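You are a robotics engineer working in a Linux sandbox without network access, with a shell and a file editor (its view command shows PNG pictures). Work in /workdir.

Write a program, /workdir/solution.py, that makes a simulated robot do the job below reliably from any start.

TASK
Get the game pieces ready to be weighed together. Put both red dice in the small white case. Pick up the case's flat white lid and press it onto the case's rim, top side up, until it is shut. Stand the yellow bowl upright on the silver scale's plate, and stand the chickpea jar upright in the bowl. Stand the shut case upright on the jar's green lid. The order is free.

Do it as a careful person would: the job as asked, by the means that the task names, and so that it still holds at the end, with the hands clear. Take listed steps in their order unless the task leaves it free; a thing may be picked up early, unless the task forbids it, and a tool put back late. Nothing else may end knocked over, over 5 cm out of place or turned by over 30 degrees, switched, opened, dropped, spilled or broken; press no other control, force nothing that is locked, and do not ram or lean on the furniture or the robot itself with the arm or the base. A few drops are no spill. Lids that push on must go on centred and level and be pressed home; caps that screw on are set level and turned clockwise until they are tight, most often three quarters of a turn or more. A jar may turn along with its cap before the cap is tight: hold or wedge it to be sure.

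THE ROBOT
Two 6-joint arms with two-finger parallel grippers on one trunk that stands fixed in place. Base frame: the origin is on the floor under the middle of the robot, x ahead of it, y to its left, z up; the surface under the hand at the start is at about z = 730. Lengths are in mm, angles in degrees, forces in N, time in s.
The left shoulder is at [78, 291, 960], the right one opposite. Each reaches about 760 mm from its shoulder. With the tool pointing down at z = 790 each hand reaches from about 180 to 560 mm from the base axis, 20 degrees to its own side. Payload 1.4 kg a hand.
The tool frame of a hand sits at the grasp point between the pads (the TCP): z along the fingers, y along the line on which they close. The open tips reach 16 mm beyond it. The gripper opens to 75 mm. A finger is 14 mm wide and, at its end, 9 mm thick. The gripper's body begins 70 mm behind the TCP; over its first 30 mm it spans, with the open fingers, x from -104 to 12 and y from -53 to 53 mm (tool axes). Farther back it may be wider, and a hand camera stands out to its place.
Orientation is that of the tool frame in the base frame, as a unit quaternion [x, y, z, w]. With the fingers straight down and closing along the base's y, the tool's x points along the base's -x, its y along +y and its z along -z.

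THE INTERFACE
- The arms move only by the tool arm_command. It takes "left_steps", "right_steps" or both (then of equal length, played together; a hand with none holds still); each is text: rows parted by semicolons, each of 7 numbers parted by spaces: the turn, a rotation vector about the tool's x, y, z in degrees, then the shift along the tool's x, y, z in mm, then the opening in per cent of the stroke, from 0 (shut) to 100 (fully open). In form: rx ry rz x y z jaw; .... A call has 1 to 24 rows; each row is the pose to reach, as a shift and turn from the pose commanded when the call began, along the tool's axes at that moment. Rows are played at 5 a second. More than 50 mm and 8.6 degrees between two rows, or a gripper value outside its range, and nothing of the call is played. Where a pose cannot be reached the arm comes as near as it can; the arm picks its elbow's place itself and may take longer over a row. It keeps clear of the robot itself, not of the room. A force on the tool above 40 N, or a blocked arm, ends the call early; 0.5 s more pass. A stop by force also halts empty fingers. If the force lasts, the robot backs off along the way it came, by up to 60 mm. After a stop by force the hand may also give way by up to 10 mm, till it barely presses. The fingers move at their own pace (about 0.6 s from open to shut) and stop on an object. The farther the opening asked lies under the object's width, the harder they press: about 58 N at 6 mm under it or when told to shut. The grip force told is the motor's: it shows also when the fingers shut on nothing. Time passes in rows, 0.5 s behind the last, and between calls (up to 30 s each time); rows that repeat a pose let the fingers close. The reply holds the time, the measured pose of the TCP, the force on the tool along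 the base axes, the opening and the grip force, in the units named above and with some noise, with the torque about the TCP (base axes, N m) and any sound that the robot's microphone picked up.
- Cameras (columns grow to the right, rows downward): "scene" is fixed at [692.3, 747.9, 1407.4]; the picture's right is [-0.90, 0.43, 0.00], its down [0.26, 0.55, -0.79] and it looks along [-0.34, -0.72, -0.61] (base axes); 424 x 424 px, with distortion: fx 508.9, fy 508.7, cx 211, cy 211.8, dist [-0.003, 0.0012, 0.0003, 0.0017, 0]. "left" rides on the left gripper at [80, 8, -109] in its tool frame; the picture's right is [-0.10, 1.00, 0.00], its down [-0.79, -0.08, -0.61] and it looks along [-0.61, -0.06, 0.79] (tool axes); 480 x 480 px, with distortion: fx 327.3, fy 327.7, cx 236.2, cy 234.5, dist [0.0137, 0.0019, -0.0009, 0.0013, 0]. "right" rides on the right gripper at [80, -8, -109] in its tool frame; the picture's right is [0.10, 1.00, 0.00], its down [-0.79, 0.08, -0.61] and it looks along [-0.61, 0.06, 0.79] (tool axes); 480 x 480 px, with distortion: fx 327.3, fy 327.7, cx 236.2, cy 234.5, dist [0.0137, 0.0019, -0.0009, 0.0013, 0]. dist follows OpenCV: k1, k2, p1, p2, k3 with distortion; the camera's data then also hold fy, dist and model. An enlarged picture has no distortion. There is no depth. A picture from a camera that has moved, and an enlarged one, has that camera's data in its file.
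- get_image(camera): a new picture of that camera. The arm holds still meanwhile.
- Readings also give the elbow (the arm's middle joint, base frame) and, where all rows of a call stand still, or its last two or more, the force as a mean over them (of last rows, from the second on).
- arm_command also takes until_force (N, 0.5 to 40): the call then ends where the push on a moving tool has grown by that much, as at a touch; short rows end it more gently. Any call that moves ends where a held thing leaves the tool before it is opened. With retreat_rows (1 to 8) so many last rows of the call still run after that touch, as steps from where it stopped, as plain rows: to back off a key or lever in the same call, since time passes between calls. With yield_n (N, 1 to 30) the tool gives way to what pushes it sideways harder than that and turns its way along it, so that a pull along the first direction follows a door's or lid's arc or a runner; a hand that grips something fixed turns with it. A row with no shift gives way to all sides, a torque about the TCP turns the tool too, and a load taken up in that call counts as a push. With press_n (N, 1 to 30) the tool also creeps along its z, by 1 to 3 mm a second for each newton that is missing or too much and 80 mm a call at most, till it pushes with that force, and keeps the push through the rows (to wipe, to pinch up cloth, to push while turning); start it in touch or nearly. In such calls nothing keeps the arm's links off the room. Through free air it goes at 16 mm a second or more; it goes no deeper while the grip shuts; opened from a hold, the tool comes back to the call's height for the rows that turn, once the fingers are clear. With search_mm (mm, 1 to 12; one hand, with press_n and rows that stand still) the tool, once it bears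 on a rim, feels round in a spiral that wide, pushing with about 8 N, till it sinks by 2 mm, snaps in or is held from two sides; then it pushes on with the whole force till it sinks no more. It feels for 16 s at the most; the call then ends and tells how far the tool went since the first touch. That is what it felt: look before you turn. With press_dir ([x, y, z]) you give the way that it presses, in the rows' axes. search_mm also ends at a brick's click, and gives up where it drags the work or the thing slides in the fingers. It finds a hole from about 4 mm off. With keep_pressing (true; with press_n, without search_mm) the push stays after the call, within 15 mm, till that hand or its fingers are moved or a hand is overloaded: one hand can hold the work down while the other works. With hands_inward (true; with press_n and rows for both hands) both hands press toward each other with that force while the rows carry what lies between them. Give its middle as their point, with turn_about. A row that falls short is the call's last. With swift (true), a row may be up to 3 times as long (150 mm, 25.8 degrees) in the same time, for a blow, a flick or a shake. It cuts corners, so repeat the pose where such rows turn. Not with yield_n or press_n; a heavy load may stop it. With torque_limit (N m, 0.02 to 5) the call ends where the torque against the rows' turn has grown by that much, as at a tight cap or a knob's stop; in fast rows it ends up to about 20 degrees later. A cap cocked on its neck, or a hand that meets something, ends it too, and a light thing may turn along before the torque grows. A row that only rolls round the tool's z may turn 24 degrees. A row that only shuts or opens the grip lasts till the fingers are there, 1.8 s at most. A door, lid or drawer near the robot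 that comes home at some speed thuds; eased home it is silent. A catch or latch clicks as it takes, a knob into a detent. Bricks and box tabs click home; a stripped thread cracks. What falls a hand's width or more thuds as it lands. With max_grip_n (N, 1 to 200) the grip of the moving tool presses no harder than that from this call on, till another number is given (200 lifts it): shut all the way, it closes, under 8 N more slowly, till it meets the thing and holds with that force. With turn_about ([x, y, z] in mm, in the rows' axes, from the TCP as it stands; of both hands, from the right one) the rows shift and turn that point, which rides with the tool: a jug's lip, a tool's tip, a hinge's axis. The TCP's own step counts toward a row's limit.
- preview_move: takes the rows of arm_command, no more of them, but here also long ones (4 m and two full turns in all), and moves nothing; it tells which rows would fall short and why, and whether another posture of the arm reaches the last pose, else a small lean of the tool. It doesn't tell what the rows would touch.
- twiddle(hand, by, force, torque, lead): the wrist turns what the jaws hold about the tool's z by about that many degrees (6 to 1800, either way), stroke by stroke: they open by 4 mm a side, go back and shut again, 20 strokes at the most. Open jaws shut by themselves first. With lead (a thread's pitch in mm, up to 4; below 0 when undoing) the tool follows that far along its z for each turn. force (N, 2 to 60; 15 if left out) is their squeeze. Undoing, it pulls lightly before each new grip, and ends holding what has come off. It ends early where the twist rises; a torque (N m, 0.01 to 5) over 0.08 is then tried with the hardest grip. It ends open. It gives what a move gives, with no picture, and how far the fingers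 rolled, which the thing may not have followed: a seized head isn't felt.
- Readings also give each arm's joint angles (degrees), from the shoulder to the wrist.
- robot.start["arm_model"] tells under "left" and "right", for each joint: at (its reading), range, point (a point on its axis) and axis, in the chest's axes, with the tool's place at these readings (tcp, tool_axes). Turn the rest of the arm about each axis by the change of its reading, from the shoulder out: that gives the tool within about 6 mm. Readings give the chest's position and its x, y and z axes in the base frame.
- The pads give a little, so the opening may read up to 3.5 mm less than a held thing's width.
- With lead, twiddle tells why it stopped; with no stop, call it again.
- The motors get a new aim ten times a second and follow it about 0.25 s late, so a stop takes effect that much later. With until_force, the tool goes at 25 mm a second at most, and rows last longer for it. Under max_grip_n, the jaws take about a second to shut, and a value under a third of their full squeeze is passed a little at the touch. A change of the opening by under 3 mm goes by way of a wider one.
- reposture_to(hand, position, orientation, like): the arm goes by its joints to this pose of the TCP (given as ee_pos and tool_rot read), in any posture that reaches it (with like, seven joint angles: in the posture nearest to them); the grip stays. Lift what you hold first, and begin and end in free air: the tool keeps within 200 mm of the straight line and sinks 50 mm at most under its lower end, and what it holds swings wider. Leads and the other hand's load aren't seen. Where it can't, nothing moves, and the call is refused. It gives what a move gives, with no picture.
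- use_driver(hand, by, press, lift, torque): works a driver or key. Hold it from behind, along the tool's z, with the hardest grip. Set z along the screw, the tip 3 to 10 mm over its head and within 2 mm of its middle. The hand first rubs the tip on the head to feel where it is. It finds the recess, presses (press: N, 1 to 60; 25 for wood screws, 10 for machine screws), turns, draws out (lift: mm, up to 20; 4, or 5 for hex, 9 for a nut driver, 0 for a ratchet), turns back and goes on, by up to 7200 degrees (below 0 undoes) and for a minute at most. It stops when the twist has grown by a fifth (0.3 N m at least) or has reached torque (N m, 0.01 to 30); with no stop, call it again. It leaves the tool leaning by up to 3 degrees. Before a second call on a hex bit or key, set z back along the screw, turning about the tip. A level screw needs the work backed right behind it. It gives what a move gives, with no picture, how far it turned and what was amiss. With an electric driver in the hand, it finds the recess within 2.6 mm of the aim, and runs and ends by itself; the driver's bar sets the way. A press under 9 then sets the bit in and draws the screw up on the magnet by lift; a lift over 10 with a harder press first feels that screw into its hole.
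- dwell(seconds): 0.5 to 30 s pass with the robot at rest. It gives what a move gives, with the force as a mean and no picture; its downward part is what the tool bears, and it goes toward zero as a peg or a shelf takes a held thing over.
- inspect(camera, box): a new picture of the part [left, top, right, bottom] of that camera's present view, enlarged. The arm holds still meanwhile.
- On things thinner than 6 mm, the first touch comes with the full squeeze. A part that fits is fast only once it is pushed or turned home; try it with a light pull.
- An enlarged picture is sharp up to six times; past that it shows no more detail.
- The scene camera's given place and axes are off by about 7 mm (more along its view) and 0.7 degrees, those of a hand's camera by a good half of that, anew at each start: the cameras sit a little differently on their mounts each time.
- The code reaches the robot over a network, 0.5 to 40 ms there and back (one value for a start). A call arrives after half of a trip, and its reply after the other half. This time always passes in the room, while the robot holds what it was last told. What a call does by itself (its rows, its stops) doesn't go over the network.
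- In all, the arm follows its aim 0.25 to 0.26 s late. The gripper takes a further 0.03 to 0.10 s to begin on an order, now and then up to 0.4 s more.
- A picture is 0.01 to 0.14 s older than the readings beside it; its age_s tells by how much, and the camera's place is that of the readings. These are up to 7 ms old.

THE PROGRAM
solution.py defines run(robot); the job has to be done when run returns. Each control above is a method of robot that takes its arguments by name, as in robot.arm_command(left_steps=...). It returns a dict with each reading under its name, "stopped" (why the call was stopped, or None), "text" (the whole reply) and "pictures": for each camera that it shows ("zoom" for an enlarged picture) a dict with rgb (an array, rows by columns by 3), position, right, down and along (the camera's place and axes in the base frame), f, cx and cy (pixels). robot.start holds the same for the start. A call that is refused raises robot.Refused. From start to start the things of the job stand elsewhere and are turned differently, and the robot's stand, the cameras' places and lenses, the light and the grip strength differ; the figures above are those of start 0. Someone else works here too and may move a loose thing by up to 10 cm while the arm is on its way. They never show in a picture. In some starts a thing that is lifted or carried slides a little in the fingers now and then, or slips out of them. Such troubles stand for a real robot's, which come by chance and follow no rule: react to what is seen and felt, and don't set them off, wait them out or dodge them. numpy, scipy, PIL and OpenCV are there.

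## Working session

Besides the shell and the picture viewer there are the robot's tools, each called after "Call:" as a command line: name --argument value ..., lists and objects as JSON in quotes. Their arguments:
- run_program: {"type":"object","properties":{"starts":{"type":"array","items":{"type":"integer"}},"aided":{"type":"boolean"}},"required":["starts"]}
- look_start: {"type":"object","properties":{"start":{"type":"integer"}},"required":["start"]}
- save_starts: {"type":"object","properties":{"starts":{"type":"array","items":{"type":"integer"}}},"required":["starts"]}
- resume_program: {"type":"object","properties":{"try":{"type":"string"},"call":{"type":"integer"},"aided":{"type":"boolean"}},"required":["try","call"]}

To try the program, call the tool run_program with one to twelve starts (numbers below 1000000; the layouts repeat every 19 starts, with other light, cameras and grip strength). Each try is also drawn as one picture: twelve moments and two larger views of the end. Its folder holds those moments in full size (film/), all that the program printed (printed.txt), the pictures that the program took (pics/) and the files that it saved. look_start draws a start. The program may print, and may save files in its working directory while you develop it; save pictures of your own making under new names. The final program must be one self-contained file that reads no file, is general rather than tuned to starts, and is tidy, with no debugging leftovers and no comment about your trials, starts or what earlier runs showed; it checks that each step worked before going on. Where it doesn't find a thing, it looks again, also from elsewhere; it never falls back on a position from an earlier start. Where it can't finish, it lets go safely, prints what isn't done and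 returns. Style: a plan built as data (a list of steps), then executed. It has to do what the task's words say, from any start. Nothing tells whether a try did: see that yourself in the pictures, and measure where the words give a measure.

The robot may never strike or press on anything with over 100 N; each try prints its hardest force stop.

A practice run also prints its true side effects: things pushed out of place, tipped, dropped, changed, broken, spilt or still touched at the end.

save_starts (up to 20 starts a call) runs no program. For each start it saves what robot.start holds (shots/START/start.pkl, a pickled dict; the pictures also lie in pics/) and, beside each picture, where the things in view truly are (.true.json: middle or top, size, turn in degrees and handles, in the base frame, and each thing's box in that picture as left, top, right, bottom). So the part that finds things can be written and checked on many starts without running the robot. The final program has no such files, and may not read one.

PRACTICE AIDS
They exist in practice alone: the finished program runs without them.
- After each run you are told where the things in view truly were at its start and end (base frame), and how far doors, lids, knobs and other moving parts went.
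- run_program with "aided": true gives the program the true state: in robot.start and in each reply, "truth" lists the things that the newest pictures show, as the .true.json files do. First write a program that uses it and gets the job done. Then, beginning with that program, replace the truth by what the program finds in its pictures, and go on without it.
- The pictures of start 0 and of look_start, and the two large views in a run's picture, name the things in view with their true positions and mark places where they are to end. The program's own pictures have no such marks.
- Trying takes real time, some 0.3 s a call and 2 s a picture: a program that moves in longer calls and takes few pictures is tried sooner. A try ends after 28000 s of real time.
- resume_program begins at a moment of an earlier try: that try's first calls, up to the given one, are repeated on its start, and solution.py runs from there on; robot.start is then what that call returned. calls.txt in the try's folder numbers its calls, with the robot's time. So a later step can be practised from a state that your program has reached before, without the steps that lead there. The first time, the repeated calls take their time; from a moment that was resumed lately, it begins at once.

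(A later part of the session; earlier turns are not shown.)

```bash
cd /workdir; cat src/30_vision.py; tail -30 runs/032_start149/printed.txt | cut -c1-220; ls runs/032_start149 runs/032_start149/pics | head -40
```

```text
# ---------------------------------------------------------------- edges in pictures

# Points along one edge: on the thing, in the picture, and the outward normal there.
Trace = namedtuple("Trace", "edge points pixels normals")
Screen = namedtuple("Screen", "frame planes shrink")
# quality: the share of the points that lie on an edge; clarity: how well the picture's gradient suits the outline.
Fit = namedtuple("Fit", "frame information quality clarity count share")
CELL = 60          # side of the squares, in pixels, in which a picture is searched


class Picture:
    def __init__(self, camera, data):
        self.camera, self.rgb, self.size = camera, data["rgb"], data["rgb"].shape[0]
        self.focus = np.array([data["f"], data.get("fy", data["f"])])
        self.centre = np.array([data["cx"], data["cy"]])
        self.lens = np.array(data.get("dist", np.zeros(5)))
        axes = np.column_stack([data["right"], data["down"], data["along"]])
        self.given = pose(Rotation.from_matrix(axes).as_matrix(), data["position"])
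        self.cache = {}

    def project(self, points):
        flat = points[..., :2] / np.maximum(points[..., 2:], 5)
        if self.lens.any():
            k1, k2, p1, p2 = self.lens[:4]
            x, y = flat[..., 0], flat[..., 1]
            r = np.minimum(x * x + y * y, 2)
            gain = 1 + k1 * r + k2 * r * r
            flat = np.stack([x * gain + 2 * p1 * x * y + p2 * (r + 2 * x * x),
                             y * gain + p1 * (r + 2 * y * y) + 2 * p2 * x * y], -1)
        return flat * self.focus + self.centre

    def rays(self, pixels):
        flat = (np.asarray(pixels, float) - self.centre) / self.focus
        return np.concatenate([flat, np.ones_like(flat[..., :1])], -1)

    def channel(self, colour, blur=0.8):
        if (colour, blur) not in self.cache:
            r, g, b = cv2.split(cv2.GaussianBlur(self.rgb.astype(np.float32), (0, 0), blur))
            total = r + g + b + 40
            if colour == "grey":
                image = np.sqrt(total / 100)
            elif colour == "dark red":
                image = self.channel("red", blur) - 0.3 * self.channel("grey", blur)
            else:
                excess = {"red": r - np.maximum(g, b), "yellow": np.minimum(r, g) - b,
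                          "green": g - (r + b) / 2}[colour]
                image = 2 * excess / total
            self.cache[colour, blur] = image
        return self.cache[colour, blur]

    def slopes(self, colour, contrast, blur):
        """The colour's gradient, softly limited to length one, as two flat arrays."""
        if (colour, contrast, blur) not in self.cache:
            image = self.channel(colour, blur)
            x, y = (cv2.Sobel(image, cv2.CV_32F, a, 1 - a) * (blur / 4) for a in (1, 0))
            size = np.hypot(x, y) + contrast * (0.025 if colour == "grey" else 0.06)
            x, y = x / size, y / size
            for part in (x, y):
                part[[0, -1]] = part[:, [0, -1]] = 0
            self.cache[colour, contrast, blur] = x.ravel(), y.ravel()
        return self.cache[colour, contrast, blur]

    def agreement(self, trace, pixels, blur):
        """How well the gradient at these pixels suits the trace's edge, from -1 to 1."""
        x, y = self.slopes(trace.edge.colour, trace.edge.contrast, blur)
        whole = np.clip(np.rint(pixels).astype(np.int32), 0, self.size - 1)
        at = whole[..., 1] * self.size + whole[..., 0]
        x, y, (nx, ny) = x[at], y[at], trace.normals.T.astype(np.float32)
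        across = x * nx + y * ny
        across = -trace.edge.sign * across if abs(trace.edge.sign) == 1 else np.abs(across)
        return across - np.abs(x * ny - y * nx)

    def offsets(self, trace, reach, blur):
        """How far along each normal the nearest clear edge lies, and its weight."""
        span = int(np.ceil(reach)) + 1
        steps = np.arange(-span - 3, span + 4, dtype=float)
        along = trace.normals[:, ::-1] * [1, -1]
        grid = trace.pixels[:, None] + steps[:, None] * trace.normals[:, None]
        image, value = self.channel(trace.edge.colour, blur), 0
        for side in (-1.5, 0, 1.5):
            where = (grid + side * along[:, None]).astype(np.float32)
            value = value + cv2.remap(image, where, None, cv2.INTER_LINEAR,
                                      borderMode=cv2.BORDER_REPLICATE) / 3
        if trace.edge.sign == 2:
            step = (value[:, :-6] + value[:, 6:]) / 2 - value[:, 3:-3]
        else:
            step = value[:, 2:-4] - value[:, 4:-2]
            step = step * trace.edge.sign if trace.edge.sign else np.abs(step)
        step = step / trace.edge.contrast
        steps, middle = steps[4:-4], step[:, 1:-1]
        peak = (middle >= step[:, :-2]) & (middle > step[:, 2:]) & (middle > 0.011)
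        merit = np.where(peak, np.sqrt(np.abs(middle)) * np.exp(-0.8 * (steps / reach) ** 2), 0)
        rows, best = np.arange(len(merit)), merit.argmax(1)
        before, top, after = (step[rows, best + k] for k in range(3))
        found = merit.max(1) > 0
        fine = np.where(found, 0.5 * (before - after) / np.minimum(before - 2 * top + after, -1e-9), 0)
        return steps[best] + fine, np.where(found, np.abs(top) / (np.abs(top) + 0.03), 0)


def traces_of(picture, shape, frame, screens=(), count=90, border=4):
    """The visible edges of a shape at a pose in the camera's axes, and their share of all."""
    eye, traces, total = inverse(frame)[:3, 3], [], 0
    screens = [(inverse(s.frame)[:3, 3], inverse(s.frame) @ frame, s) for s in screens]
    for edge in shape.edges:
        corners = edge.points
        seen = apply(frame, corners)
        level = edge.kind in ("face", "brow")
        if seen[:, 2].min() < 15 or level and eye[2] - corners[0, 2] < 0.15 * norm(eye - corners[0]):
            continue
        flat = picture.project(seen)
        a = cv2.convexHull(flat.astype(np.float32), returnPoints=False).ravel() \
            if edge.kind == "solid" else np.arange(len(corners))
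        b = np.roll(a, -1)
        outward = np.sign((flat[a, 0] * flat[b, 1] - flat[b, 0] * flat[a, 1]).sum())
        if edge.kind == "line":
            a, b = a[:-1], b[:-1]
        run = flat[b] - flat[a]
        length = np.hypot(*run.T) + 1e-9
        ends = np.r_[0, np.cumsum(length)]
        number = int(np.clip(ends[-1] / 2.5, 8, count))
        spots = (np.arange(number) + 0.5) * ends[-1] / number
        piece = np.searchsorted(ends, spots) - 1
        part = ((spots - ends[piece]) / length[piece])[:, None]
        a, b = a[piece], b[piece]
        points = corners[a] * (1 - part) + corners[b] * part
        pixels = picture.project(apply(frame, points))
        normals = outward * run[piece][:, ::-1] * [1, -1] / length[piece][:, None]
        keep = np.ones(number, bool)
        if edge.kind == "brow":
            side = (corners[b] - corners[a])[:, [1, 0]] * [1, -1]
            keep = (side * (eye - points)[:, :2]).sum(1) > 0.2 * norm(eye) * np.hypot(*side.T)
        elif edge.kind == "solid" and len(shape.hulls) > 1:
            beyond = points + 0.5 * (points - eye) * (edge.colour == "grey")
            for planes in shape.hulls:
                keep &= ~screened(planes, eye, beyond, 0.4)
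        total += keep.sum()
        keep &= ((pixels > border) & (pixels < picture.size - 1 - border)).all(1)
        for screen_eye, into, screen in screens:
            if keep.any():
                keep &= ~screened(screen.planes, screen_eye, apply(into, points), screen.shrink)
        if keep.any():
            traces.append(Trace(edge, points[keep], pixels[keep], normals[keep]))
    return traces, sum(len(t.points) for t in traces) / max(total, 1)


def shift_scores(picture, traces, shifts, blur):
    """The traces' mean agreement with the picture at each of some shifts."""
    traces = [t for t in traces if t.edge.sign != 2] or traces
    total = sum(picture.agreement(t, t.pixels + shifts[:, None], blur).sum(1) for t in traces)
    return total / sum(len(t.points) for t in traces)


def best_shift(picture, shape, frame, spread, screens):
    """Slides the outline over the part of the picture that `spread` allows; gives a twist."""
    middle = apply(frame, UP * shape.height / 2)
    depth, zoom = middle[2], picture.focus[0] / middle[2]
    moves = zoom * np.array([[1, 0, -middle[0] / depth], [0, 1, -middle[1] / depth]])
    moves = moves @ lever(middle - frame[:3, 3])[:3]
    window = moves @ spread @ moves.T + np.eye(2) * 0.5
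    reach = np.minimum(3.5 * np.sqrt(np.diag(window)), 170)
    rest = spread - spread @ moves.T @ np.linalg.solve(window, moves @ spread)
    size = max(shape.radius, shape.height / 2) * zoom
    warp = size * np.sqrt(rest[2, 2] / depth ** 2 + np.radians(1) ** 2 * np.trace(rest[3:, 3:]) / 2)
    blur = min((1.0, 1.6, 2.5, 4.0), key=lambda b: abs(b - max(0.6 * warp, reach.max() / 40)))
    traces = traces_of(picture, shape, frame, screens, 36, -reach.max() / 2)[0]
    if reach.max() < 3.5 or not traces:
        return np.zeros(6), reach.max()
    axes = [np.arange(-(r // blur), r // blur + 1) * blur for r in reach]
    shifts = np.stack(np.meshgrid(*axes), -1).reshape(-1, 2)
    strain = (shifts @ np.linalg.inv(window) * shifts).sum(1)
    shifts, strain = shifts[strain < 14], strain[strain < 14]
    shift = shifts[np.argmax(shift_scores(picture, traces, shifts, blur) - 0.008 * strain)]
    return spread @ moves.T @ np.linalg.solve(window, shift), min(max(2 * warp, 1.5 * blur), 18)


def fit_shape(picture, shape, frame, spread, screens=()):
    """Fits a shape to the picture's edges, from a pose in camera axes with covariance `spread`."""
    twist, reach = best_shift(picture, shape, frame, spread, screens)
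    prior = np.linalg.inv(spread + np.eye(6) * 1e-4)
    zoom = picture.focus[0] / frame[2, 3]
    noise, finest = np.hypot(0.4, 0.2 * zoom), max(2.0, 0.8 * zoom)
    stages = [r for r in (18, 12, 8, 8, 5.5, 5.5, 4, 3) if finest < r <= max(reach * 1.3, 4)]
    for reach in stages + [finest] * 3:
        current = nudged(frame, twist)
        traces, share = traces_of(picture, shape, current, screens)
        if not traces:
            return None
        measured = [picture.offsets(t, reach, 0.8 if reach < 7 else 1.6) for t in traces]
        offset, weight = (np.concatenate(column) for column in zip(*measured))
        seen = apply(current, np.vstack([t.points for t in traces]))
        normal = np.vstack([t.normals for t in traces]) * picture.focus / seen[:, 2:]
        slope = np.c_[normal, -(normal * seen[:, :2]).sum(1) / seen[:, 2]]
        rows = np.c_[slope, np.radians(np.cross(seen - current[:3, 3], slope))]
        step = np.zeros(6)
        for _ in range(4):
            miss = offset - rows @ step
            trust = weight / (1 + (miss / (0.45 * reach)) ** 2) ** 2 / (3 * noise ** 2 + 0.1 * reach ** 2)
            information = rows.T @ (rows * trust[:, None])
            step = np.linalg.solve(information + prior, rows.T @ (trust * offset) - prior @ twist)
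        twist = twist + step
    straight = np.concatenate([
        picture.agreement(t, t.pixels + t.normals * (o - 1.5 * (t.edge.sign == 2))[:, None], 1.0) > 0.03
        for t, (o, _) in zip(traces, measured)])
    good = (weight > 0) & straight & (np.abs(miss) < 0.55 * finest)
    free = np.linalg.solve(information + 1e-3 * prior, rows.T @ (trust * miss))
    clarity = max(shift_scores(picture, traces, np.zeros((1, 2)), blur)[0] for blur in (1.0, 2.5))
    return Fit(nudged(frame, twist + free), information, good.mean(), clarity, int(good.sum()), share)


def ground(picture, camera, pixel, height):
    """Where a pixel's ray meets a level, if that is anywhere near the robot's reach."""
    ray = camera[:3, :3] @ picture.rays(pixel)
    if ray[2] > -0.15:
        return None
    place = camera[:3, 3] + ray * (height - camera[2, 3]) / ray[2]
    return place if place[0] > 0 and np.hypot(place[0] - 60, abs(place[1]) - 300) < 850 else None


def red_spots(picture, camera, height):
    """The places of red patches of a die's size on a level surface, the reddest first."""
    redness, found = picture.channel("red"), []
    count, labels, stats, middles = cv2.connectedComponentsWithStats(
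        cv2.morphologyEx((redness > 0.2).astype(np.uint8), cv2.MORPH_CLOSE, np.ones((3, 3), np.uint8)))
    for label in range(1, count):
        place = ground(picture, camera, middles[label], height + 8)
        if place is not None:
            side = 16 * picture.focus[0] / apply(inverse(camera), place)[2]
            peak = redness[labels == label].max()
            if 0.2 < stats[label, cv2.CC_STAT_AREA] / side ** 2 < 3 and peak > 0.3:
                found.append((peak, upright(place - 8 * UP, 0)))
    return [frame for _, frame in sorted(found, key=lambda f: -f[0])[:5]]


def likeliest(picture, shape, camera, height, posture, pixel):
    """Scans a shape's long edges over the cell round a pixel; gives the best score, its pixel and its yaw."""
    view, lying, rise = inverse(camera), lies(posture.frame), apply(posture.frame, UP * shape.height / 2)[2]
    middle, best = ground(picture, camera, pixel, height + rise), (0.0, pixel, 0)
    if middle is None:
        return best
    size = (shape.height / 2 if lying else shape.radius) * picture.focus[0] / apply(view, middle)[2]
    blur = 1.0 if size < 20 else 1.6 if size < 35 else 2.5 if size < 60 else 4.0
    span = np.arange(-CELL / 2, CELL / 2, max(blur, 1.5))
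    shifts = np.stack(np.meshgrid(span, span), -1).reshape(-1, 2)
    long = shape._replace(edges=[edge for edge in shape.edges if np.ptp(edge.points, axis=0).max() > shape.radius])
    for yaw in range(0, 180 if lying or shape.period else 1, 15):
        traces = traces_of(picture, long, view @ upright(middle - UP * rise, yaw) @ posture.frame, (), 28, -CELL)[0]
        if traces:
            scores = shift_scores(picture, traces, shifts, blur)
            best = max(best, (scores.max(), pixel + shifts[scores.argmax()], yaw), key=lambda b: b[0])
    return best


def candidates(picture, shape, camera, height, screens, posture):
    """The likeliest upright frames on a level, anywhere in a picture, that bear a shape in some posture."""
    view, rise = inverse(camera), apply(posture.frame, UP * shape.height / 2)[2]
    scan = functools.partial(likeliest, picture, shape, camera, height, posture)
    cells = itertools.product(range(CELL // 2, picture.size + CELL // 2, CELL), repeat=2)
    spots = sorted((scan(np.array(cell)) for cell in cells), key=lambda spot: -spot[0])[:14]
    spots += [scan(pixel) for _, pixel, _ in spots[:7]]
    fits, loose = [], both(view[:3, :3]) @ np.diag(np.maximum(posture.doubt, [6, 6, 4, 1, 1, 0]))
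    for (score, pixel, yaw), flip in itertools.product(spots, range(0, shape.period or 1, 180)):
        middle = ground(picture, camera, pixel, height + rise)
        if score and middle is not None:
            frame = upright(middle - UP * rise, yaw + flip)
            seen = view @ frame @ posture.frame
            fit = fit_shape(picture, shape, seen, loose @ loose.T, screens)
            if fit and fit.quality > 0.4 and traces_of(picture, shape, seen, screens)[1] > 0.4:
                fits.append((fit.quality, frame))
    result = []
    for _, frame in sorted(fits, key=lambda f: -f[0]):
        if all(norm(twist_between(frame, other)) > 15 for other in result):
            result.append(frame)
    return result[:3]
  File "solution.py", line 2012, in run
    or attempt(job, step.action, job, step.thing, step.support)
       ~~~~~~~^^^^^^^^^^^^^^^^^^^^^^^^^^^^^^^^^^^^^^^^^^^^^^^^^
  File "solution.py", line 1996, in attempt
    attempt(job, job.recover)
    ~~~~~~~^^^^^^^^^^^^^^^^^^
  File "solution.py", line 1994, in attempt
    debug.odd(trouble)
    ~~~~~~~~~^^^^^^^^^
  File "solution.py", line 2063, in odd
    if isinstance(t,SystemError):raise t
                                 ^^^^^^^
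  File "solution.py", line 1990, in attempt
    action(*arguments)
    ~~~~~~^^^^^^^^^^^^
  File "solution.py", line 1839, in recover
    arm.relax()
    ~~~~~~~~~^^
  File "solution.py", line 1167, in relax
    self.nudge(twist_between(self.aim, self.belief.readings[self.side]), 10, 2)
    ~~~~~~~~~~^^^^^^^^^^^^^^^^^^^^^^^^^^^^^^^^^^^^^^^^^^^^^^^^^^^^^^^^^^^^^^^^^
  File "solution.py", line 1061, in nudge
    self.play(aims + aims[-1:] * rests)
    ~~~~~~~~~^^^^^^^^^^^^^^^^^^^^^^^^^^
  File "solution.py", line 1046, in play
    reply = self.robot.arm_command(**{self.side + "_steps": text})
  File "solution.py", line 2039, in call
    if time.time()-s.t0>2400:raise SystemError('dev time limit')
                             ^^^^^^^^^^^^^^^^^^^^^^^^^^^^^^^^^^^
SystemError: dev time limit
runs/032_start149:
calls.txt
debug.txt
film
film.png
log.pkl
pics
printed.txt
solution.py

runs/032_start149/pics:
000_left.json
000_left.png
000_right.json
000_right.png
000_scene.json
000_scene.png
001_zoom.json
001_zoom.png
002_zoom.json
002_zoom.png
004_zoom.json
004_zoom.png
006_zoom.json
006_zoom.png
007_zoom.json
007_zoom.png
008_zoom.json
008_zoom.png
010_zoom.json
010_zoom.png
012_zoom.json
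012_zoom.png
013_zoom.json
013_zoom.png
014_zoom.json
014_zoom.png
015_scene.json
015_scene.png
016_zoom.json
```

```bash
cd /workdir; cat dev/lib.py | head -70; python3 - <<'E'
from PIL import Image
a=Image.open('runs/032_start149/pics/000_scene.png').resize((848,848),Image.LANCZOS)
b=Image.open('runs/032_start149/pics/007_zoom.png').resize((600,600))
m=Image.new('RGB',(1448,848));m.paste(a,(0,0));m.paste(b,(848,0));m.save('pics/m.png')
E
cat runs/032_start149/pics/000_scene.json; head -12 runs/032_start149/calls.txt | cut -c1-150
```

```text
import glob,sys,os
sys.path.insert(0,'/workdir/dev')
for f in sorted(glob.glob('/workdir/src/*.py')): exec(compile(open(f).read(),f,'exec'))
exec(open('/workdir/dev/dbg.py').read().split('_print=')[0]);debug.quiet=True
from rec import load,pic
import pickle
np.set_printoptions(precision=2,suppress=True,linewidth=170)
NAMES={'small case':'case','small case lid':'lid','bowl':'bowl','chickpea jar lid':'jar','dice':'die','kitchen scale pan':'scale'}
ALL={'bowl':'bowl','jar':'jar','scale':'scale','die 1':'die','die 2':'die','case':'case','lid':'lid'}
def truth_poses(truth):
    out={}
    for t in truth:
        if t['name'] in NAMES:
            n=NAMES[t['name']];p=np.array(t.get('centre',t.get('top')),float);R=turn([0,0,t['yaw']]);p[2]=730
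            if n=='scale':p=p-R@[0,17.5,0]
            if n=='die':n='die 2' if 'die 1' in out else 'die 1'
            out[n]=pose(R,p)
    return out
def decoded(r): return {**r,'pictures':{c:pic(p) for c,p in r['pictures'].items()}}
def overlay(B,P,names=None):
    im=P.rgb[:,:,::-1].copy()
    for n in names or [n for n,t in B.things.items() if t.frame is not None]:
        sh=open_fingers(B.openings[n]) if n in SIDES else B.things[n].shape
        fr=inverse(B.camera(P.camera)[0])@B.pose(n)
        for t in traces_of(P,sh,fr,B.screens(P.camera,n),60)[0]:
            for u in t.pixels: cv2.circle(im,(int(u[0]*16),int(u[1]*16)),10,(255,0,255),-1,cv2.LINE_AA,4)
    return im
def montage(ims,cols=4,size=400,path='/workdir/pics/m.png'):
    ims=[cv2.resize(i,(size,size),interpolation=cv2.INTER_AREA) for i in ims]
    while len(ims)%cols: ims.append(ims[0]*0)
    cv2.imwrite(path,np.vstack([np.hstack(ims[i:i+cols]) for i in range(0,len(ims),cols)]))

def pictures_of(run):
    L=load('/workdir/runs/'+run);st=decoded(L[0][2]);return st,[(n,k,r) for n,k,r,_ in L[1:] if r['pictures']]
def restore(st,entry):
    n,k,r=entry;b=r['belief'];B=Belief(st,{n:t[0] for n,t in b['things'].items()})
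    for key in ('state','spread'):setattr(B,key,b[key].copy())
    for key in ('joints','readings','openings','payloads'):setattr(B,key,dict(b[key]))
    for n,(kind,frame,holder) in b['things'].items():B.things[n].frame=frame;B.things[n].holder=holder
    return B,Picture(k['camera'],pic(list(r['pictures'].values())[0]))
def closeup(B,P,name,size=480,fit=None):
    sh=open_fingers(B.openings[name]) if name in SIDES else B.things[name].shape
    fr=inverse(B.camera(P.camera)[0])@B.pose(name) if fit is None else fit
    c=apply(fr,UP*sh.height/2);u=P.project(c);r=1.25*np.hypot(sh.radius,sh.height/2)*P.focus[0]/c[2];k=size/2/r
    im=cv2.warpAffine(P.rgb[:,:,::-1],np.array([[k,0,size/2-k*u[0]],[0,k,size/2-k*u[1]]]),(size,size),flags=cv2.INTER_CUBIC)
    for t in traces_of(P,sh,fr,B.screens(P.camera,name),50)[0]:
        for v in (t.pixels-u)*k+size/2: cv2.circle(im,(int(v[0]*16),int(v[1]*16)),16,(255,0,255),-1,cv2.LINE_AA,4)
    return im
def job_at(run,j):
    """A Job with the belief logged at picture j, and no robot."""
    import types
    st,P=pictures_of(run);J=Job(types.SimpleNamespace(start=st));B,p=restore(st,P[j]);J.belief=J.eyes.belief=B
    for a in J.arms.values():a.belief=B;a.aim=B.readings[a.side]
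    for n,t in B.things.items():
        if t.holder:J.working=J.arms[t.holder];J.working.load=n
        if t.frame is not None:J.ground.append(B.pose(n)[:2,3])
    return J
{"position": [773.2, -836.8, 1069.8], "right": [0.8816, 0.472, 0.0], "down": [0.1085, -0.2026, -0.9732], "along": [-0.4594, 0.858, -0.2298], "f": 537.4, "cx": 211.0, "cy": 211.8, "fy": 537.2, "dist": [-0.003, 0.0012, 0.0003, 0.0017, 0], "model": "radial", "age_s": 0.069}1 3.8 s inspect
2 8.6 s inspect
3 19.5 s inspect
4 20.2 s inspect
5 20.8 s inspect
6 27.4 s inspect
7 33.1 s inspect
8 33.5 s inspect
9 34.0 s inspect
10 34.7 s inspect
11 35.4 s get_image
12 46.9 s inspect
```

View /workdir/pics/m.png

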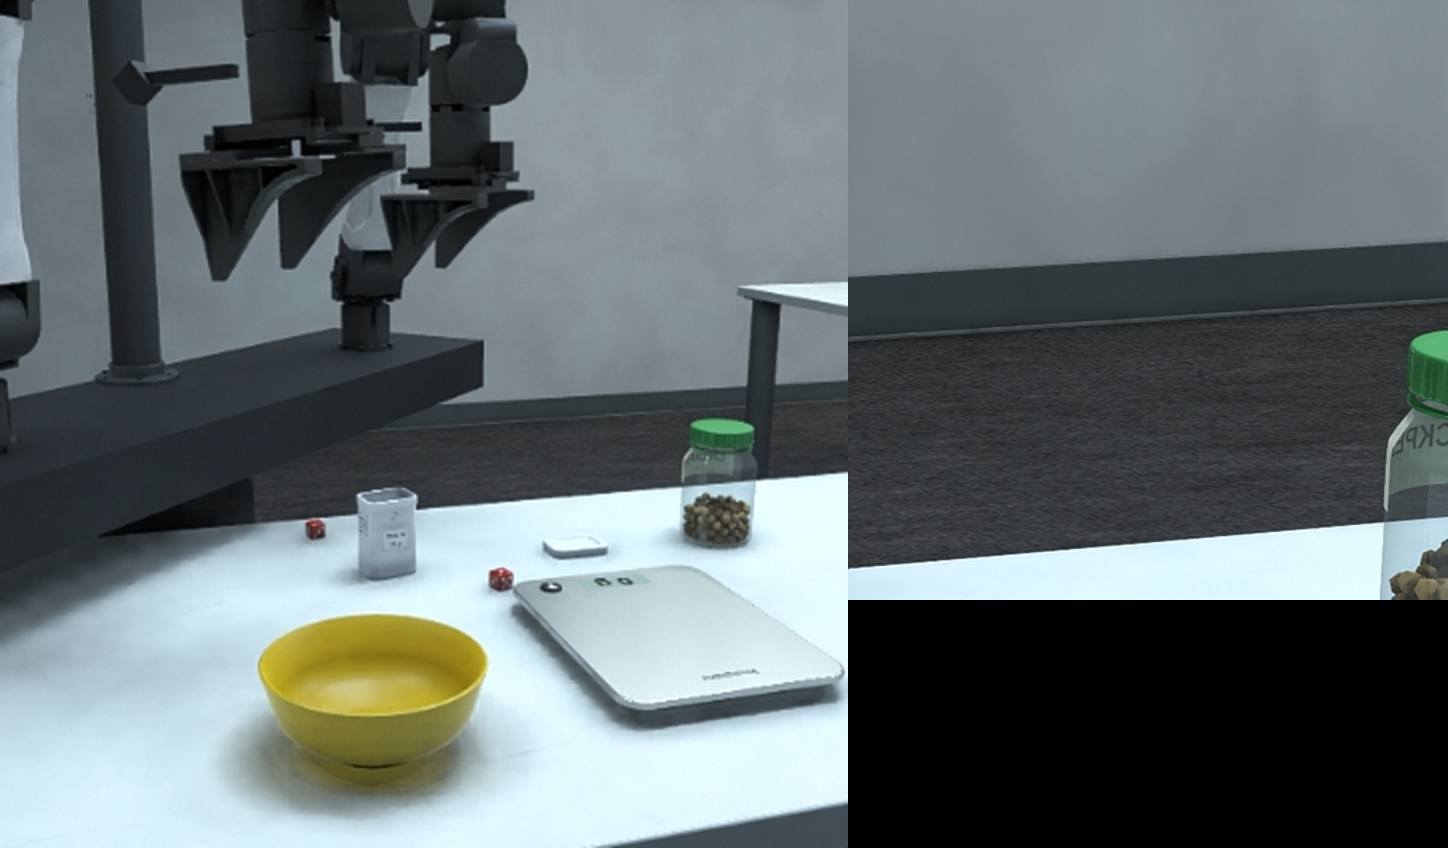

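```bash
cd /workdir; cat src/50_belief.py; cat dev/t_clar.py
```

```text
# ---------------------------------------------------------------- what is known, and how well

SCENE_DOUBT = [4.5, 4.5, 9, 0.5, 0.5, 0.5]          # both in the camera's axes
MOUNT_DOUBT = [2.5, 2.5, 5.5, 0.3, 0.3, 0.3]
BASE_DOUBT = [3.5, 3.5, 3.5, 0.3, 0.6, 0.1]
JOINT_DOUBT = [0.6, 0.8, 0.8, 2.5, 1.7, 2.4]
SAG_DOUBT = [0.001, 0.07, 0.1, 0.4, 0.4, 0.4]
PLAY_DOUBT = np.array([0.3, 0.3, 0.3, 0.5, 0.5, 0.5])
ARM_DOUBTS = {"base": BASE_DOUBT, "offset": JOINT_DOUBT, "sag": SAG_DOUBT, "play": PLAY_DOUBT}
TABLE_MIDDLE = np.array([400, 240, TABLE + 60])
PLAUSIBLE, CERTAIN, STRIKING = 0.5, 0.62, 0.72          # shares of a shape's edge points that a picture must bear out
GRAIN = 0.3          # a clarity so far below those shares marks an outline that lies on mere grain
STANDING = np.array([1, 1, 0.01, 0.01, 0.01, 1])


class Thing:
    """A thing's pose is in the base frame, or in the tool frame of the hand that holds it."""

    def __init__(self, kind):
        self.kind, self.frame, self.holder = kind, None, None
        self.last, self.plausible = None, PLAUSIBLE

    @property
    def shape(self):
        return SHAPES[self.kind]


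class Belief:
    """A Kalman filter over the cameras' mounts, the joints' reading errors and the things' poses."""

    def __init__(self, start, things):
        self.things = {name: Thing(kind) for name, kind in things.items()}
        self.chains = {side: Chain(start, side) for side in SIDES}
        doubts = {"scene": SCENE_DOUBT, **{name: np.zeros(6) for name in things}}
        for side in SIDES:
            doubts.update({(side, part): doubt for part, doubt in {"mount": MOUNT_DOUBT, **ARM_DOUBTS}.items()})
        self.slots = {key: slice(6 * i, 6 * i + 6) for i, key in enumerate(doubts)}
        self.state = np.zeros(6 * len(doubts))
        self.spread = np.diag(np.concatenate(list(doubts.values())) ** 2.0)
        self.footings = {side: self.footing(side) for side in SIDES}
        self.joints, self.readings, self.openings = {}, {}, {}
        self.payloads = dict.fromkeys(SIDES, 0.0)
        self.read(start)
        self.scene = Picture("scene", start["pictures"]["scene"]).given
        self.mounts = {side: inverse(self.readings[side]) @ Picture(side, start["pictures"][side]).given
                       for side in SIDES}
        for side, mount in self.mounts.items():
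            slot, axes = self.slots[side, "mount"], both(mount[:3, :3])
            self.spread[slot, slot] = axes @ self.spread[slot, slot] @ axes.T

    def read(self, reply):
        """Takes in a reply's readings; the joints' play is partly forgotten as they move."""
        for side in SIDES:
            joints = np.array(reply[side + "_joint angles"])[MOVING]
            reading = pose(Rotation.from_quat(reply[side + "_tool_rot"]).as_matrix(), reply[side + "_ee_pos"])
            if side in self.joints:
                if np.abs(twist_between(reading, self.readings[side])).max() < 0.25:
                    joints, reading = self.joints[side], self.readings[side]
                moved = np.abs(joints - self.joints[side])
                kept = np.exp(-(moved + 0.3 * moved.max()) / 25)
                slot = self.slots[side, "play"]
                self.state[slot] *= kept
                self.spread[slot] *= kept[:, None]
                self.spread[:, slot] *= kept
                self.spread[slot, slot] += np.diag(PLAY_DOUBT ** 2 * (1 - kept ** 2))
            self.joints[side], self.readings[side] = joints, reading
            self.openings[side] = reply[side + "_gripper_width"]

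    def part(self, key):
        return self.state[self.slots[key]]

    def picker(self, key):
        result = np.zeros((6, len(self.state)))
        result[:, self.slots[key]] = np.eye(6)
        return result

    def joint_errors(self, side, joints):
        """The matrix that gives the true joint angles less the read ones from the state."""
        load = self.chains[side].torques(joints, self.payloads[side])
        return (self.picker((side, "offset")) + self.picker((side, "play"))
                + load[:, None] * self.picker((side, "sag")))

    def footing(self, side):
        """The twist of a whole arm per unit of the state.

        The readings are taken to be about right in the middle of the table, whatever the joints' offsets.
        """
        chain = self.chains[side]
        slope = chain.jacobian(chain.solve(tool_pose(TABLE_MIDDLE * [1, SIDES[side], 1], 0, 90)))
        slope[3:] = 0
        return self.picker((side, "base")) - slope @ self.picker((side, "offset"))

    def hand_at(self, side, reading, joints):
        """The true pose of a tool at some reading, and its twist per unit of the state."""
        chain, errors = self.chains[side], self.joint_errors(side, joints)
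        true = joints + errors @ self.state
        frame = nudged(reading, twist_between(chain.pose(joints), chain.pose(true)))
        slope = lever(frame[:3, 3] - TABLE_MIDDLE * [1, SIDES[side], 1]) @ self.footings[side]
        return nudged(frame, slope @ self.state), slope + chain.jacobian(true) @ errors

    def hand(self, side):
        return self.hand_at(side, self.readings[side], self.joints[side])

    def reading_for(self, side, frame):
        """What the motors read when the tool is truly at this pose."""
        reading = frame
        for _ in range(3):
            joints = self.chains[side].solve(reading, stretch=True)
            reading = nudged(reading, twist_between(self.hand_at(side, reading, joints)[0], frame))
        return reading

    def riding(self, side, local, key):
        hand, slope = self.hand(side)
        frame = hand @ nudged(local, self.part(key))
        return frame, lever(frame[:3, 3] - hand[:3, 3]) @ slope + both(hand[:3, :3]) @ self.picker(key)

    def camera(self, camera):
        if camera in SIDES:
            return self.riding(camera, self.mounts[camera], (camera, "mount"))
        frame = self.scene @ nudged(np.eye(4), self.part("scene"))
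        return frame, both(self.scene[:3, :3]) @ self.picker("scene")

    def target(self, name):
        if name in SIDES:
            return self.hand(name)
        thing = self.things[name]
        if thing.holder:
            return self.riding(thing.holder, thing.frame, name)
        return nudged(thing.frame, self.part(name)), self.picker(name)

    def pose(self, name):
        return self.target(name)[0]

    def relation(self, origin, target):
        """One located frame in the axes of another, with its twist per unit of the state."""
        (base, base_slope), (frame, slope) = origin, target
        slope = both(base[:3, :3].T) @ (slope - lever(frame[:3, 3] - base[:3, 3]) @ base_slope)
        return inverse(base) @ frame, slope

    def reset(self, key, doubt):
        slot = self.slots[key]
        self.state[slot] = self.spread[slot] = self.spread[:, slot] = 0
        self.spread[slot, slot] = np.diag(np.square(doubt))

    def put(self, name, frame, doubt, holder=None):
        """Starts afresh with a thing at a pose in the base frame."""
        thing = self.things[name]
        thing.holder, thing.frame = holder, inverse(self.pose(holder)) @ frame if holder else frame
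        self.reset(name, doubt)

    def unlearn(self, side):
        """Starts afresh with an arm's reading errors."""
        for part, doubt in ARM_DOUBTS.items():
            self.reset((side, part), doubt)

    def vagueness(self, camera, name):
        """By how many mm a thing may be off across a camera's view."""
        slope = self.relation(self.camera(camera), self.target(name))[1][:2]
        return np.sqrt(np.linalg.eigvalsh(slope @ self.spread @ slope.T)[-1])

    def loosen(self, name, doubt):
        slot = self.slots[name]
        self.spread[slot, slot] += np.diag(np.square(doubt))

    def correct(self, relation, measured, information):
        """Takes in a measured pose; `relation` gives the expected one for the present state."""
        prior = self.state.copy()
        for _ in range(3):
            expected, slope = relation()
            gain = self.spread @ slope.T @ np.linalg.solve(
                np.eye(6) + information @ slope @ self.spread @ slope.T, information)
            self.state = prior + gain @ (twist_between(expected, measured) + slope @ (self.state - prior))
        self.spread -= gain @ slope @ self.spread
        self.spread = (self.spread + self.spread.T) / 2

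    def touch(self, side, height):
        """Takes in that a hand's lowest fingertip rests on a level surface."""
        tips = np.vstack([(FINGER[0] + [0, self.openings[side] / 2, 0]) * [1, sign, 1] for sign in (-1, 1)])
        tip = pose(None, tips[apply(self.pose(side), tips)[:, 2].argmin()])

        def relation():
            hand, slope = self.hand(side)
            return hand @ tip, lever(hand[:3, :3] @ tip[:3, 3]) @ slope

        measured = relation()[0]
        debug("   touch", round(measured[2, 3] - height, 1))
        measured[2, 3] = height
        self.correct(relation, measured, np.diag([0, 0, 1 / 1.5 ** 2, 0, 0, 0]))

    def screens(self, camera, name):
        """Everything that may stand between a camera and the named thing, in camera axes."""
        view = inverse(self.camera(camera)[0])
        result = [Screen(view, BEAM_HULL, 0)]
        for other, thing in self.things.items():
            if other != name and thing.frame is not None:
                frame = view @ self.pose(other)
                if frame[2, 3] > -thing.shape.radius and not (other == "bowl" and self.in_bowl(name)):
                    result += [Screen(frame, planes, 1.0 if other == "scale" else -0.7) for planes in thing.shape.hulls]
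        for side, chain in self.chains.items():
            hand, own = view @ self.pose(side), side == camera
            held = name in self.things and self.things[name].holder == side
            if name != side:
                result += [Screen(hand @ pose(None, [0, sign * self.openings[side] / 2, 0]), planes,
                                  -1.0 if own or held else -4)
                           for sign, hulls in FINGER_HULLS.items() for planes in hulls]
            result.append(Screen(hand, PALM_HULL, -1 if own else -8))
            if not own:
                result += [Screen(hand, WRIST_HULL, -8), Screen(hand, CAMERA_HULL, -5)]
                _, axes, points = chain.forward(self.joints[side])
                for start, end in (points[1:3], points[2:4]):
                    along = (end - start) / norm(end - start)
                    link = pose(np.column_stack([np.cross(axes[1], along), axes[1], along]), start)
                    result.append(Screen(view @ link, LINK_HULL, -5))
        return result

    def in_bowl(self, name):
        if name not in self.known():
            return False
        place = (self.pose(name) - self.pose("bowl"))[:3, 3]
        return norm(place[:2]) < BOWL_RADIUS and 0 < place[2] < BOWL_HEIGHT

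    def expectation(self, camera, name):
        """A thing's shape and pose as a camera should see it, its slope, and what may hide it."""
        shape = open_fingers(self.openings[name]) if name in SIDES else self.things[name].shape
        return shape, *self.relation(self.camera(camera), self.target(name)), self.screens(camera, name)

    def share(self, picture, name):
        """How much of a thing's outline a camera should have in view."""
        shape, frame, _, screens = self.expectation(picture.camera, name)
        return traces_of(picture, shape, frame, screens, 30)[1]

    def spot(self, name, camera, frame, doubt):
        """Starts afresh with a thing that a camera shows on the ray toward this pose."""
        self.put(name, frame, [150, 150, *doubt[2:]])
        seen = inverse(self.camera(camera)[0]) @ frame
        ray, information = seen[:3, 3] / norm(seen[:3, 3]), np.zeros((6, 6))
        information[:3, :3] = (np.eye(3) - np.outer(ray, ray)) / doubt[0] ** 2
        self.correct(lambda: self.relation(self.camera(camera), self.target(name)), seen, information)

    def sight(self, picture, name, least=PLAUSIBLE):
        """Looks for a thing, or a hand's fingers, where it is expected, and learns from the fit.

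        Gives the fit's quality if it is there, 0 if it is not, None if too little of it is in view.
        """
        shape, frame, slope, screens = self.expectation(picture.camera, name)
        share = traces_of(picture, shape, frame, screens, 30)[1]
        if share < 0.25 or shape.radius * picture.focus[0] / norm(frame[:3, 3]) < 7:
            return None
        per_mm = np.r_[1e-4 + 0.5 / picture.focus, 0.004 + 4 / shape.radius ** 2]
        floor = np.r_[[0.1, 0.1, 0.4] + norm(frame[:3, 3]) * per_mm, np.full(3, 0.25 + 12 / shape.radius)]
        aim = both(Rotation.align_vectors([frame[:3, 3] / norm(frame[:3, 3])], [UP])[0].as_matrix())
        floor = aim @ np.diag((shape.roughness * floor) ** 2) @ aim.T
        spread = slope @ self.spread @ slope.T
        fits = [fit_shape(picture, shape, shifted(frame, UP * depth), spread + floor, screens)
                for depth in ((0, -6, 6, -12, 12) if name in SIDES else (0,))]
        fit = max(filter(None, fits), key=lambda fit: fit.quality, default=None)
        debug.last = fit, share, -1
        if fit is None or fit.count < 12 or fit.quality * min(1, fit.share / (0.7 * share)) < least \
                or fit.clarity < least - GRAIN:
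            return 0.0 if share > 0.5 else None
        information = np.linalg.solve(np.eye(6) + fit.information @ floor, fit.information)
        miss = twist_between(frame, fit.frame)
        strain = miss @ np.linalg.solve(np.eye(6) + information @ spread, information) @ miss
        debug.last = fit, share, strain
        if strain > 45:
            return 0.0
        self.correct(lambda: self.relation(self.camera(picture.camera), self.target(name)), fit.frame, information)
        return fit.quality

    def snapshot(self):
        return copy.deepcopy((self.state, self.spread, self.joints, self.readings,
                              [(thing.frame, thing.holder) for thing in self.things.values()]))

    def restore(self, snapshot):
        self.state, self.spread, self.joints, self.readings, places = copy.deepcopy(snapshot)
        for thing, place in zip(self.things.values(), places):
            thing.frame, thing.holder = place

    def suppose(self, side, frame):
        """Sets an arm as if it stood at a pose, to judge the view from there."""
        self.readings[side] = self.reading_for(side, frame)
        self.joints[side] = self.chains[side].solve(self.readings[side], stretch=True)

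    def known(self):
        return [name for name, thing in self.things.items() if thing.frame is not None]

    def standing(self):
        return [name for name in self.known() if not self.things[name].holder]

    def forget(self, name):
        thing = self.things[name]
        thing.last = None if thing.holder or thing.frame is None else self.pose(name)
        thing.frame = thing.holder = None
from t_cand2 import *
import re
rows=[]
for f in sorted(glob.glob('/workdir/runs/02[0-7]_*/debug.txt')+glob.glob('/workdir/runs/03[01]_*/debug.txt')):
    run=f.split('/')[-2];n=int(run.split('start')[1]);t=open(f).read();head=len(t.split('put the')[0])
    ms=[m for m in re.finditer(r'#(\d+) \w search (scale|lid|case|jar|bowl)(.*)',t) if '+' in m[3]]
    if not ms or not os.path.exists(f.replace('debug.txt','log.pkl')):continue
    st,P=pictures_of(run);T=truth(n)
    for m in ms:
        j,name=int(m[1]),m[2]
        if m.start()>head:continue
        best=None
        for yaw in RIVAL_YAWS.get(name,(0,)):
            B,p=restore(st,P[j])
            if yaw:B.spot(name,p.camera,B.pose(name)@upright([0,0,0],yaw),UPRIGHT.doubt)
            q=B.sight(p,name)
            if q and (best is None or q>best[0]):best=(q,B,debug.last[0])
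        if not best:continue
        q,B,fit=best;sh,fr,sl,sc=B.expectation(p.camera,name)
        tr=traces_of(p,sh,fit.frame,sc)[0];tr=[x for x in tr if x.edge.sign!=2]
        near=np.array([[x,y] for x in (-1,0,1) for y in (-1,0,1)],float)
        c1=shift_scores(p,tr,near,1.0).max();c2=shift_scores(p,tr,near,2.5).max()
        true=norm((B.pose(name)-T[name])[:2,3])<30 and (name!='scale' or abs(wrapped(heading(B.pose(name)[:3,0])-heading(T[name][:3,0]),180))<15)
        rows.append((name,true,run,j,p.camera,round(q,2),round(float(c1),2),round(float(c2),2)))
pickle.dump(rows,open('/tmp/clar.pkl','wb'))
for name in ('scale','lid','case','jar','bowl'):
    a=np.array([r[5:] for r in rows if r[0]==name and r[1]]);print(name,'true',len(a),np.percentile(a,[0,5,50],axis=0).T.tolist())
    for r in rows:
        if r[0]==name and not r[1]:print('    ',r[2:])
```

```bash
cd /workdir/dev; cat t_cand2.py | head -30; cat dbg.py | head -80; cat ../src/20_shapes.py
```

```text
from lib import *
import json,time,collections
S=pickle.load(open('/tmp/starts.pkl','rb'))
def truth(n):
    T={}
    for f in glob.glob(f'/workdir/shots/{n%19}/pics/*.true.json'):T.update(truth_poses(json.load(open(f))['things']))
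    return T
if __name__=='__main__':
  if len(sys.argv)>2:exec(open(sys.argv[2]).read())
  for name in sys.argv[1].split(','):
    ranks={};t0=time.time()
    for n,st in S.items():
        st=decoded(st);B=Belief(st,ALL);p=Picture('scene',st['pictures']['scene']);T=truth(n)
        if name not in T:continue
        for o in ('bowl','jar'):
            if o!=name and name!='bowl' and o in T:B.put(o,T[o],STANDING)
        c=candidates(p,SHAPES[name],B.camera('scene')[0],TABLE,B.screens('scene',name),UPRIGHT)
        per={'scale':180}.get(name,SHAPES[name].period)
        ok=[norm((f-T[name])[:2,3])<32 and (not per or abs(wrapped(heading(f[:3,0])-heading(T[name][:3,0]),per))<20) for f in c]
        ranks[n]=ok.index(True) if True in ok else -1
    print(name,collections.Counter(ranks.values()),[(n,n%19) for n,r in ranks.items() if r<0],round((time.time()-t0)/len(S),2),'s')
class Debug:
    robot=None;notes=[];last=(None,0,-1);quiet=False;lines=None
    def __call__(s,*a):
        if s.quiet:return
        if s.lines is None:s.lines=open('debug.txt','w')
        print(*a,file=s.lines,flush=True)
    def note(s,name,v):
        if v is not None:
            f,sh,st=s.last;s.notes.append(f"{name}{'+' if v else '-'}{f.quality if f else 0:.2f}/{sh:.1f}/{st:.0f}")
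    def flush(s,p):
        s(f"   #{s.robot.count-1 if s.robot else 0} {p.camera[0]}",' '.join(s.notes));s.notes=[]
    def odd(s,t):
        import traceback
        if isinstance(t,SystemError):raise t
        if not isinstance(t,Trouble):s('ODD',traceback.format_exc());_print('ODD',repr(t))
    def heard(s,r):
        if r.get('heard'):s('  HEARD',r['heard'])
    def stale(s):
        R=s.robot
        if R is None or 'truth' not in R.start:return
        B=R.belief;key={'die':'dice','lid':'small case lid','case':'small case','jar':'chickpea jar','bowl':'bowl','scale':'kitchen scale'}
        tr=R._r.get_image(camera='scene')['truth']
        for n in B.known():
            c=[t for t in tr if t['name']==key[n.split()[0]]]
            if c:
                t=min(c,key=lambda t:norm(B.pose(n)[:2,3]-t['centre'][:2]));e=B.pose(n)[:2,3]-t['centre'][:2]
                if (norm(e)>25 and (len(c)==2 or 'die' not in n)) or t['tilt']>8 and 'die' not in n:s('   STALE',n,t['centre'],t['tilt'],e)
    def truth(s,*names):
        R=s.robot
        if R is None or 'truth' not in R.start:return
        B=R.belief;key={'die':'dice','lid':'small case lid','case':'small case','jar':'chickpea jar','bowl':'bowl','scale':'kitchen scale'}
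        tr=R._r.get_image(camera='scene')['truth'];out=[]
        for n in names:
            for t in tr:
                if t['name']==key[n.split()[0]]:
                    e=''
                    if n in B.known():
                        f=B.pose(n);h={'jar':54,'case':35.3,'lid':5}.get(n,B.things[n].shape.height/2);e=apply(f,UP*h)-t['centre']
                        if norm(e)>40 and 'die' in n:continue
                        e=f"err {e.round(1)}"
                    out.append(f"{n} {[int(v) for v in t['centre']]} yaw {t['yaw']:.0f} tilt {t['tilt']} {e}")
        s('   TRUTH',' | '.join(out))
debug=Debug()
_print=print
def print(*a,**k):
    _print(*a,**k)
    if not k:debug(*a)
# ---------------------------------------------------------------- shapes

# An edge to look for. kind: "solid" is the outline of the points' hull, "face" a loop on an
# upward face, "brow" the near half of such a loop and "line" an open line. sign: 1 where the
# colour is stronger inside, -1 where it is weaker, 0 where it may be either, 2 for a groove.
# contrast: how many times stronger than the faintest edges it is sure to be.
Edge = namedtuple("Edge", "kind points colour sign contrast", defaults=[1])
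# period: the turn after which it looks the same; roughness: how many times less than usual a fit is trusted.
Shape = namedtuple("Shape", "edges hulls radius height period roughness", defaults=[1])

CASE_HEIGHT, LID_HEIGHT, JAR_HEIGHT, BOWL_HEIGHT, SCALE_HEIGHT = 71.0, 9.5, 111.0, 56.0, 18.0
LID_SEAT = 65.0          # height of a shut lid's lower edge over the case's foot
BOWL_RADIUS, BOWL_FLOOR = 69.4, 7.0
JAR_RADIUS = 33.8
LYING = pose(turn([0, 90, 0]), [-JAR_HEIGHT / 2, 0, JAR_RADIUS])          # the jar on its side
PLATE_MIDDLE = np.array([0.0, 17.5, SCALE_HEIGHT])


def lid_edges(z):
    skirt = np.vstack([ring(27.1, 19.0, 10.4, z), ring(27.6, 19.5, 10.9, z + 1),
                       ring(27.6, 19.5, 10.9, z + 8), ring(27.3, 19.2, 10.4, z + 9.2)])
    return [Edge("solid", skirt, "grey", 0),
            Edge("brow", ring(27.6, 19.35, 10.4, z + LID_HEIGHT), "grey", 1),
            Edge("face", ring(20.35, 14.4, 8.3, z + 9.1), "grey", 2)]


def make_shapes():
    body = np.vstack([ring(22.1, 15.2, 8.2, 0), ring(23.1, 16.2, 9.2, 2), ring(23.1, 16.2, 9.2, 68)])
    collar = np.vstack([ring(24, 17, 9.5, 64.5), ring(24, 17, 9.5, CASE_HEIGHT - 0.3)])
    lid, shut = lid_edges(0), lid_edges(LID_SEAT)
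    plate = np.vstack([ring(85, 110, 20, 10.2), ring(85, 110, 20, 17), ring(84.3, 109.4, 19, 18)])
    bowl = np.vstack([circle(r, z, steps=72) for r, z in
                      ((BOWL_RADIUS, BOWL_HEIGHT), (64.5, 40), (59.9, 25), (45, 12), (28, 0))])
    cap = np.vstack([circle(27.5, 92.5), circle(28.6, 96), circle(28.6, 110), circle(28.2, JAR_HEIGHT)])
    glass = np.vstack([circle(30.8, 0), circle(JAR_RADIUS, 4), circle(JAR_RADIUS, 78)])
    die = np.vstack([box([-1, 1], [-1, 1], [-1, 1]) * (6.0 + 1.8 * axis) for axis in np.eye(3)]) + 8 * UP
    return {
        "case": Shape([Edge("face", ring(22, 15.45, 8.5, CASE_HEIGHT), "grey", -1, 5), Edge("solid", body, "grey", 0)],
                      [planes_of(body), planes_of(collar)], 27, CASE_HEIGHT, 180),
        "lid": Shape(lid, [planes_of(lid[0].points)], 32, LID_HEIGHT, 180),
        "shut case": Shape(shut + [Edge("solid", body, "grey", 0)],
                           [planes_of(body), planes_of(shut[0].points)], 32, LID_SEAT + LID_HEIGHT, 180),
        "scale": Shape([Edge("solid", plate, "grey", 0),
                        Edge("face", ring(30.1, 12.1, 0.5, 18, -0.8, -85.7, 2), "grey", 0),
                        Edge("face", circle(9.3, 20, 55.1, -86, 24), "grey", 0)],
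                       [planes_of(plate)], 132, SCALE_HEIGHT, 360, 2.5),
        "bowl": Shape([Edge("solid", bowl, "yellow", 1)], [planes_of(bowl[::3])], 70, BOWL_HEIGHT, 0),
        "jar": Shape([Edge("solid", cap, "green", 1), Edge("brow", circle(28.2, JAR_HEIGHT), "grey", 1),
                      Edge("solid", glass, "grey", 0)],
                     [planes_of(cap[::2]), planes_of(glass[::2], circle(28, 90, steps=24))], 34, JAR_HEIGHT, 0),
        "die": Shape([Edge("solid", die, "dark red", 1)], [planes_of(die)], 11, 16, 90),
    }


SHAPES = make_shapes()

# The gripper in tool axes; a finger's y is counted from its pad.
FINGER_INNER = np.array([[-36, 0, -26], [-27, 0, -12], [-17, 0, 3], [-5, 0, 16], [3, 0, 17]], float)
FINGER_OUTER = np.array([[6, 2.2, 17], [6, 4, 6], [6, 7, -11], [6, 11, -23], [6, 17, -38]], float)
FINGER_CUTS = [[[7, 0, 17], [7, 3, 17], [-6, 0, 17], [-6, 3, 17]],
               [[7, 0, -11], [7, 7, -11], [-28, 0, -11], [-28, 6, -11]],
               [[8, 0, -42], [8, 19, -42], [-62, 0, -42], [-62, 15, -42]],
               [[9, 0, -62], [9, 27, -62], [-96, 0, -54], [-96, 17, -54]]]
FINGER = [np.array(lower + upper, float) for lower, upper in zip(FINGER_CUTS, FINGER_CUTS[1:])]
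PALM = box([-104, 13], [-56, 56], [-104, -63])
WRIST = box([-80, -10], [-35, 35], [-275, -104])
HAND_CAMERA = np.array([[x, y, z] for end in ([(20, -134), (20, -116)], [(110, -128), (94, -101)])
                        for y in (-22, 22) for x, z in end], float)
FINGER_HULLS = {sign: [planes_of(part * [1, sign, 1]) for part in FINGER] for sign in (-1, 1)}
PALM_HULL, WRIST_HULL, CAMERA_HULL = planes_of(PALM), planes_of(WRIST), planes_of(HAND_CAMERA)
LINK_HULL = planes_of(box([-38, 38], [-38, 38], [-30, 295]))
# The beam that carries the shoulders, and the parts of a hand that the robot keeps away from it.
BEAM_FRONT, BEAM_END, BEAM_BOTTOM, BEAM_TOP, BEAM_MARGIN = 160.0, 432.0, 790.0, 855.0, 12.0
BEAM_HULL = planes_of(box([-200, BEAM_FRONT], [-BEAM_END, BEAM_END], [BEAM_BOTTOM, BEAM_TOP]))
HAND_OUTLINE = np.vstack([skin(box([-90, 8], [-53, 53], [-107, -45]), 25), skin(WRIST, 40),
                          skin(box([30, 88], [-16, 16], [-130, -110]), 30), box([-8, 8], [-35, 35], [-15, 16])])


def beam_gap(points):
    x, y, z = points.T
    outside = np.c_[x - BEAM_FRONT, np.abs(y) - BEAM_END, np.maximum(z - BEAM_TOP, BEAM_BOTTOM - z)]
    return (np.linalg.norm(np.maximum(outside, 0), axis=1) + np.minimum(outside.max(1), 0)).min()


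def open_fingers(opening):
    """The outlines of both fingers as their own camera sees them, dark on a lighter ground."""
    line = np.vstack([FINGER_INNER, FINGER_OUTER]) + [0, opening / 2, 0]
    return Shape([Edge("line", line, "grey", -1), Edge("line", (line * [1, -1, 1])[::-1], "grey", -1)],
                 [], 50, 0, 0)


def hand_skin(opening):
    """Points on a hand, and the gap that each has to keep beyond the fingers' own."""
    fingers = np.vstack([skin(FINGER[0], 9), skin(FINGER[1], 13), skin(FINGER[2], 17)]) + [0, opening / 2, 0]
    body = np.vstack([skin(PALM, 26), skin(WRIST, 30), skin(HAND_CAMERA, 20)])
    points = np.vstack([fingers, fingers * [1, -1, 1], body])
    return points, np.clip((5 - points[:, 2]) / 8, 0, 10)
```

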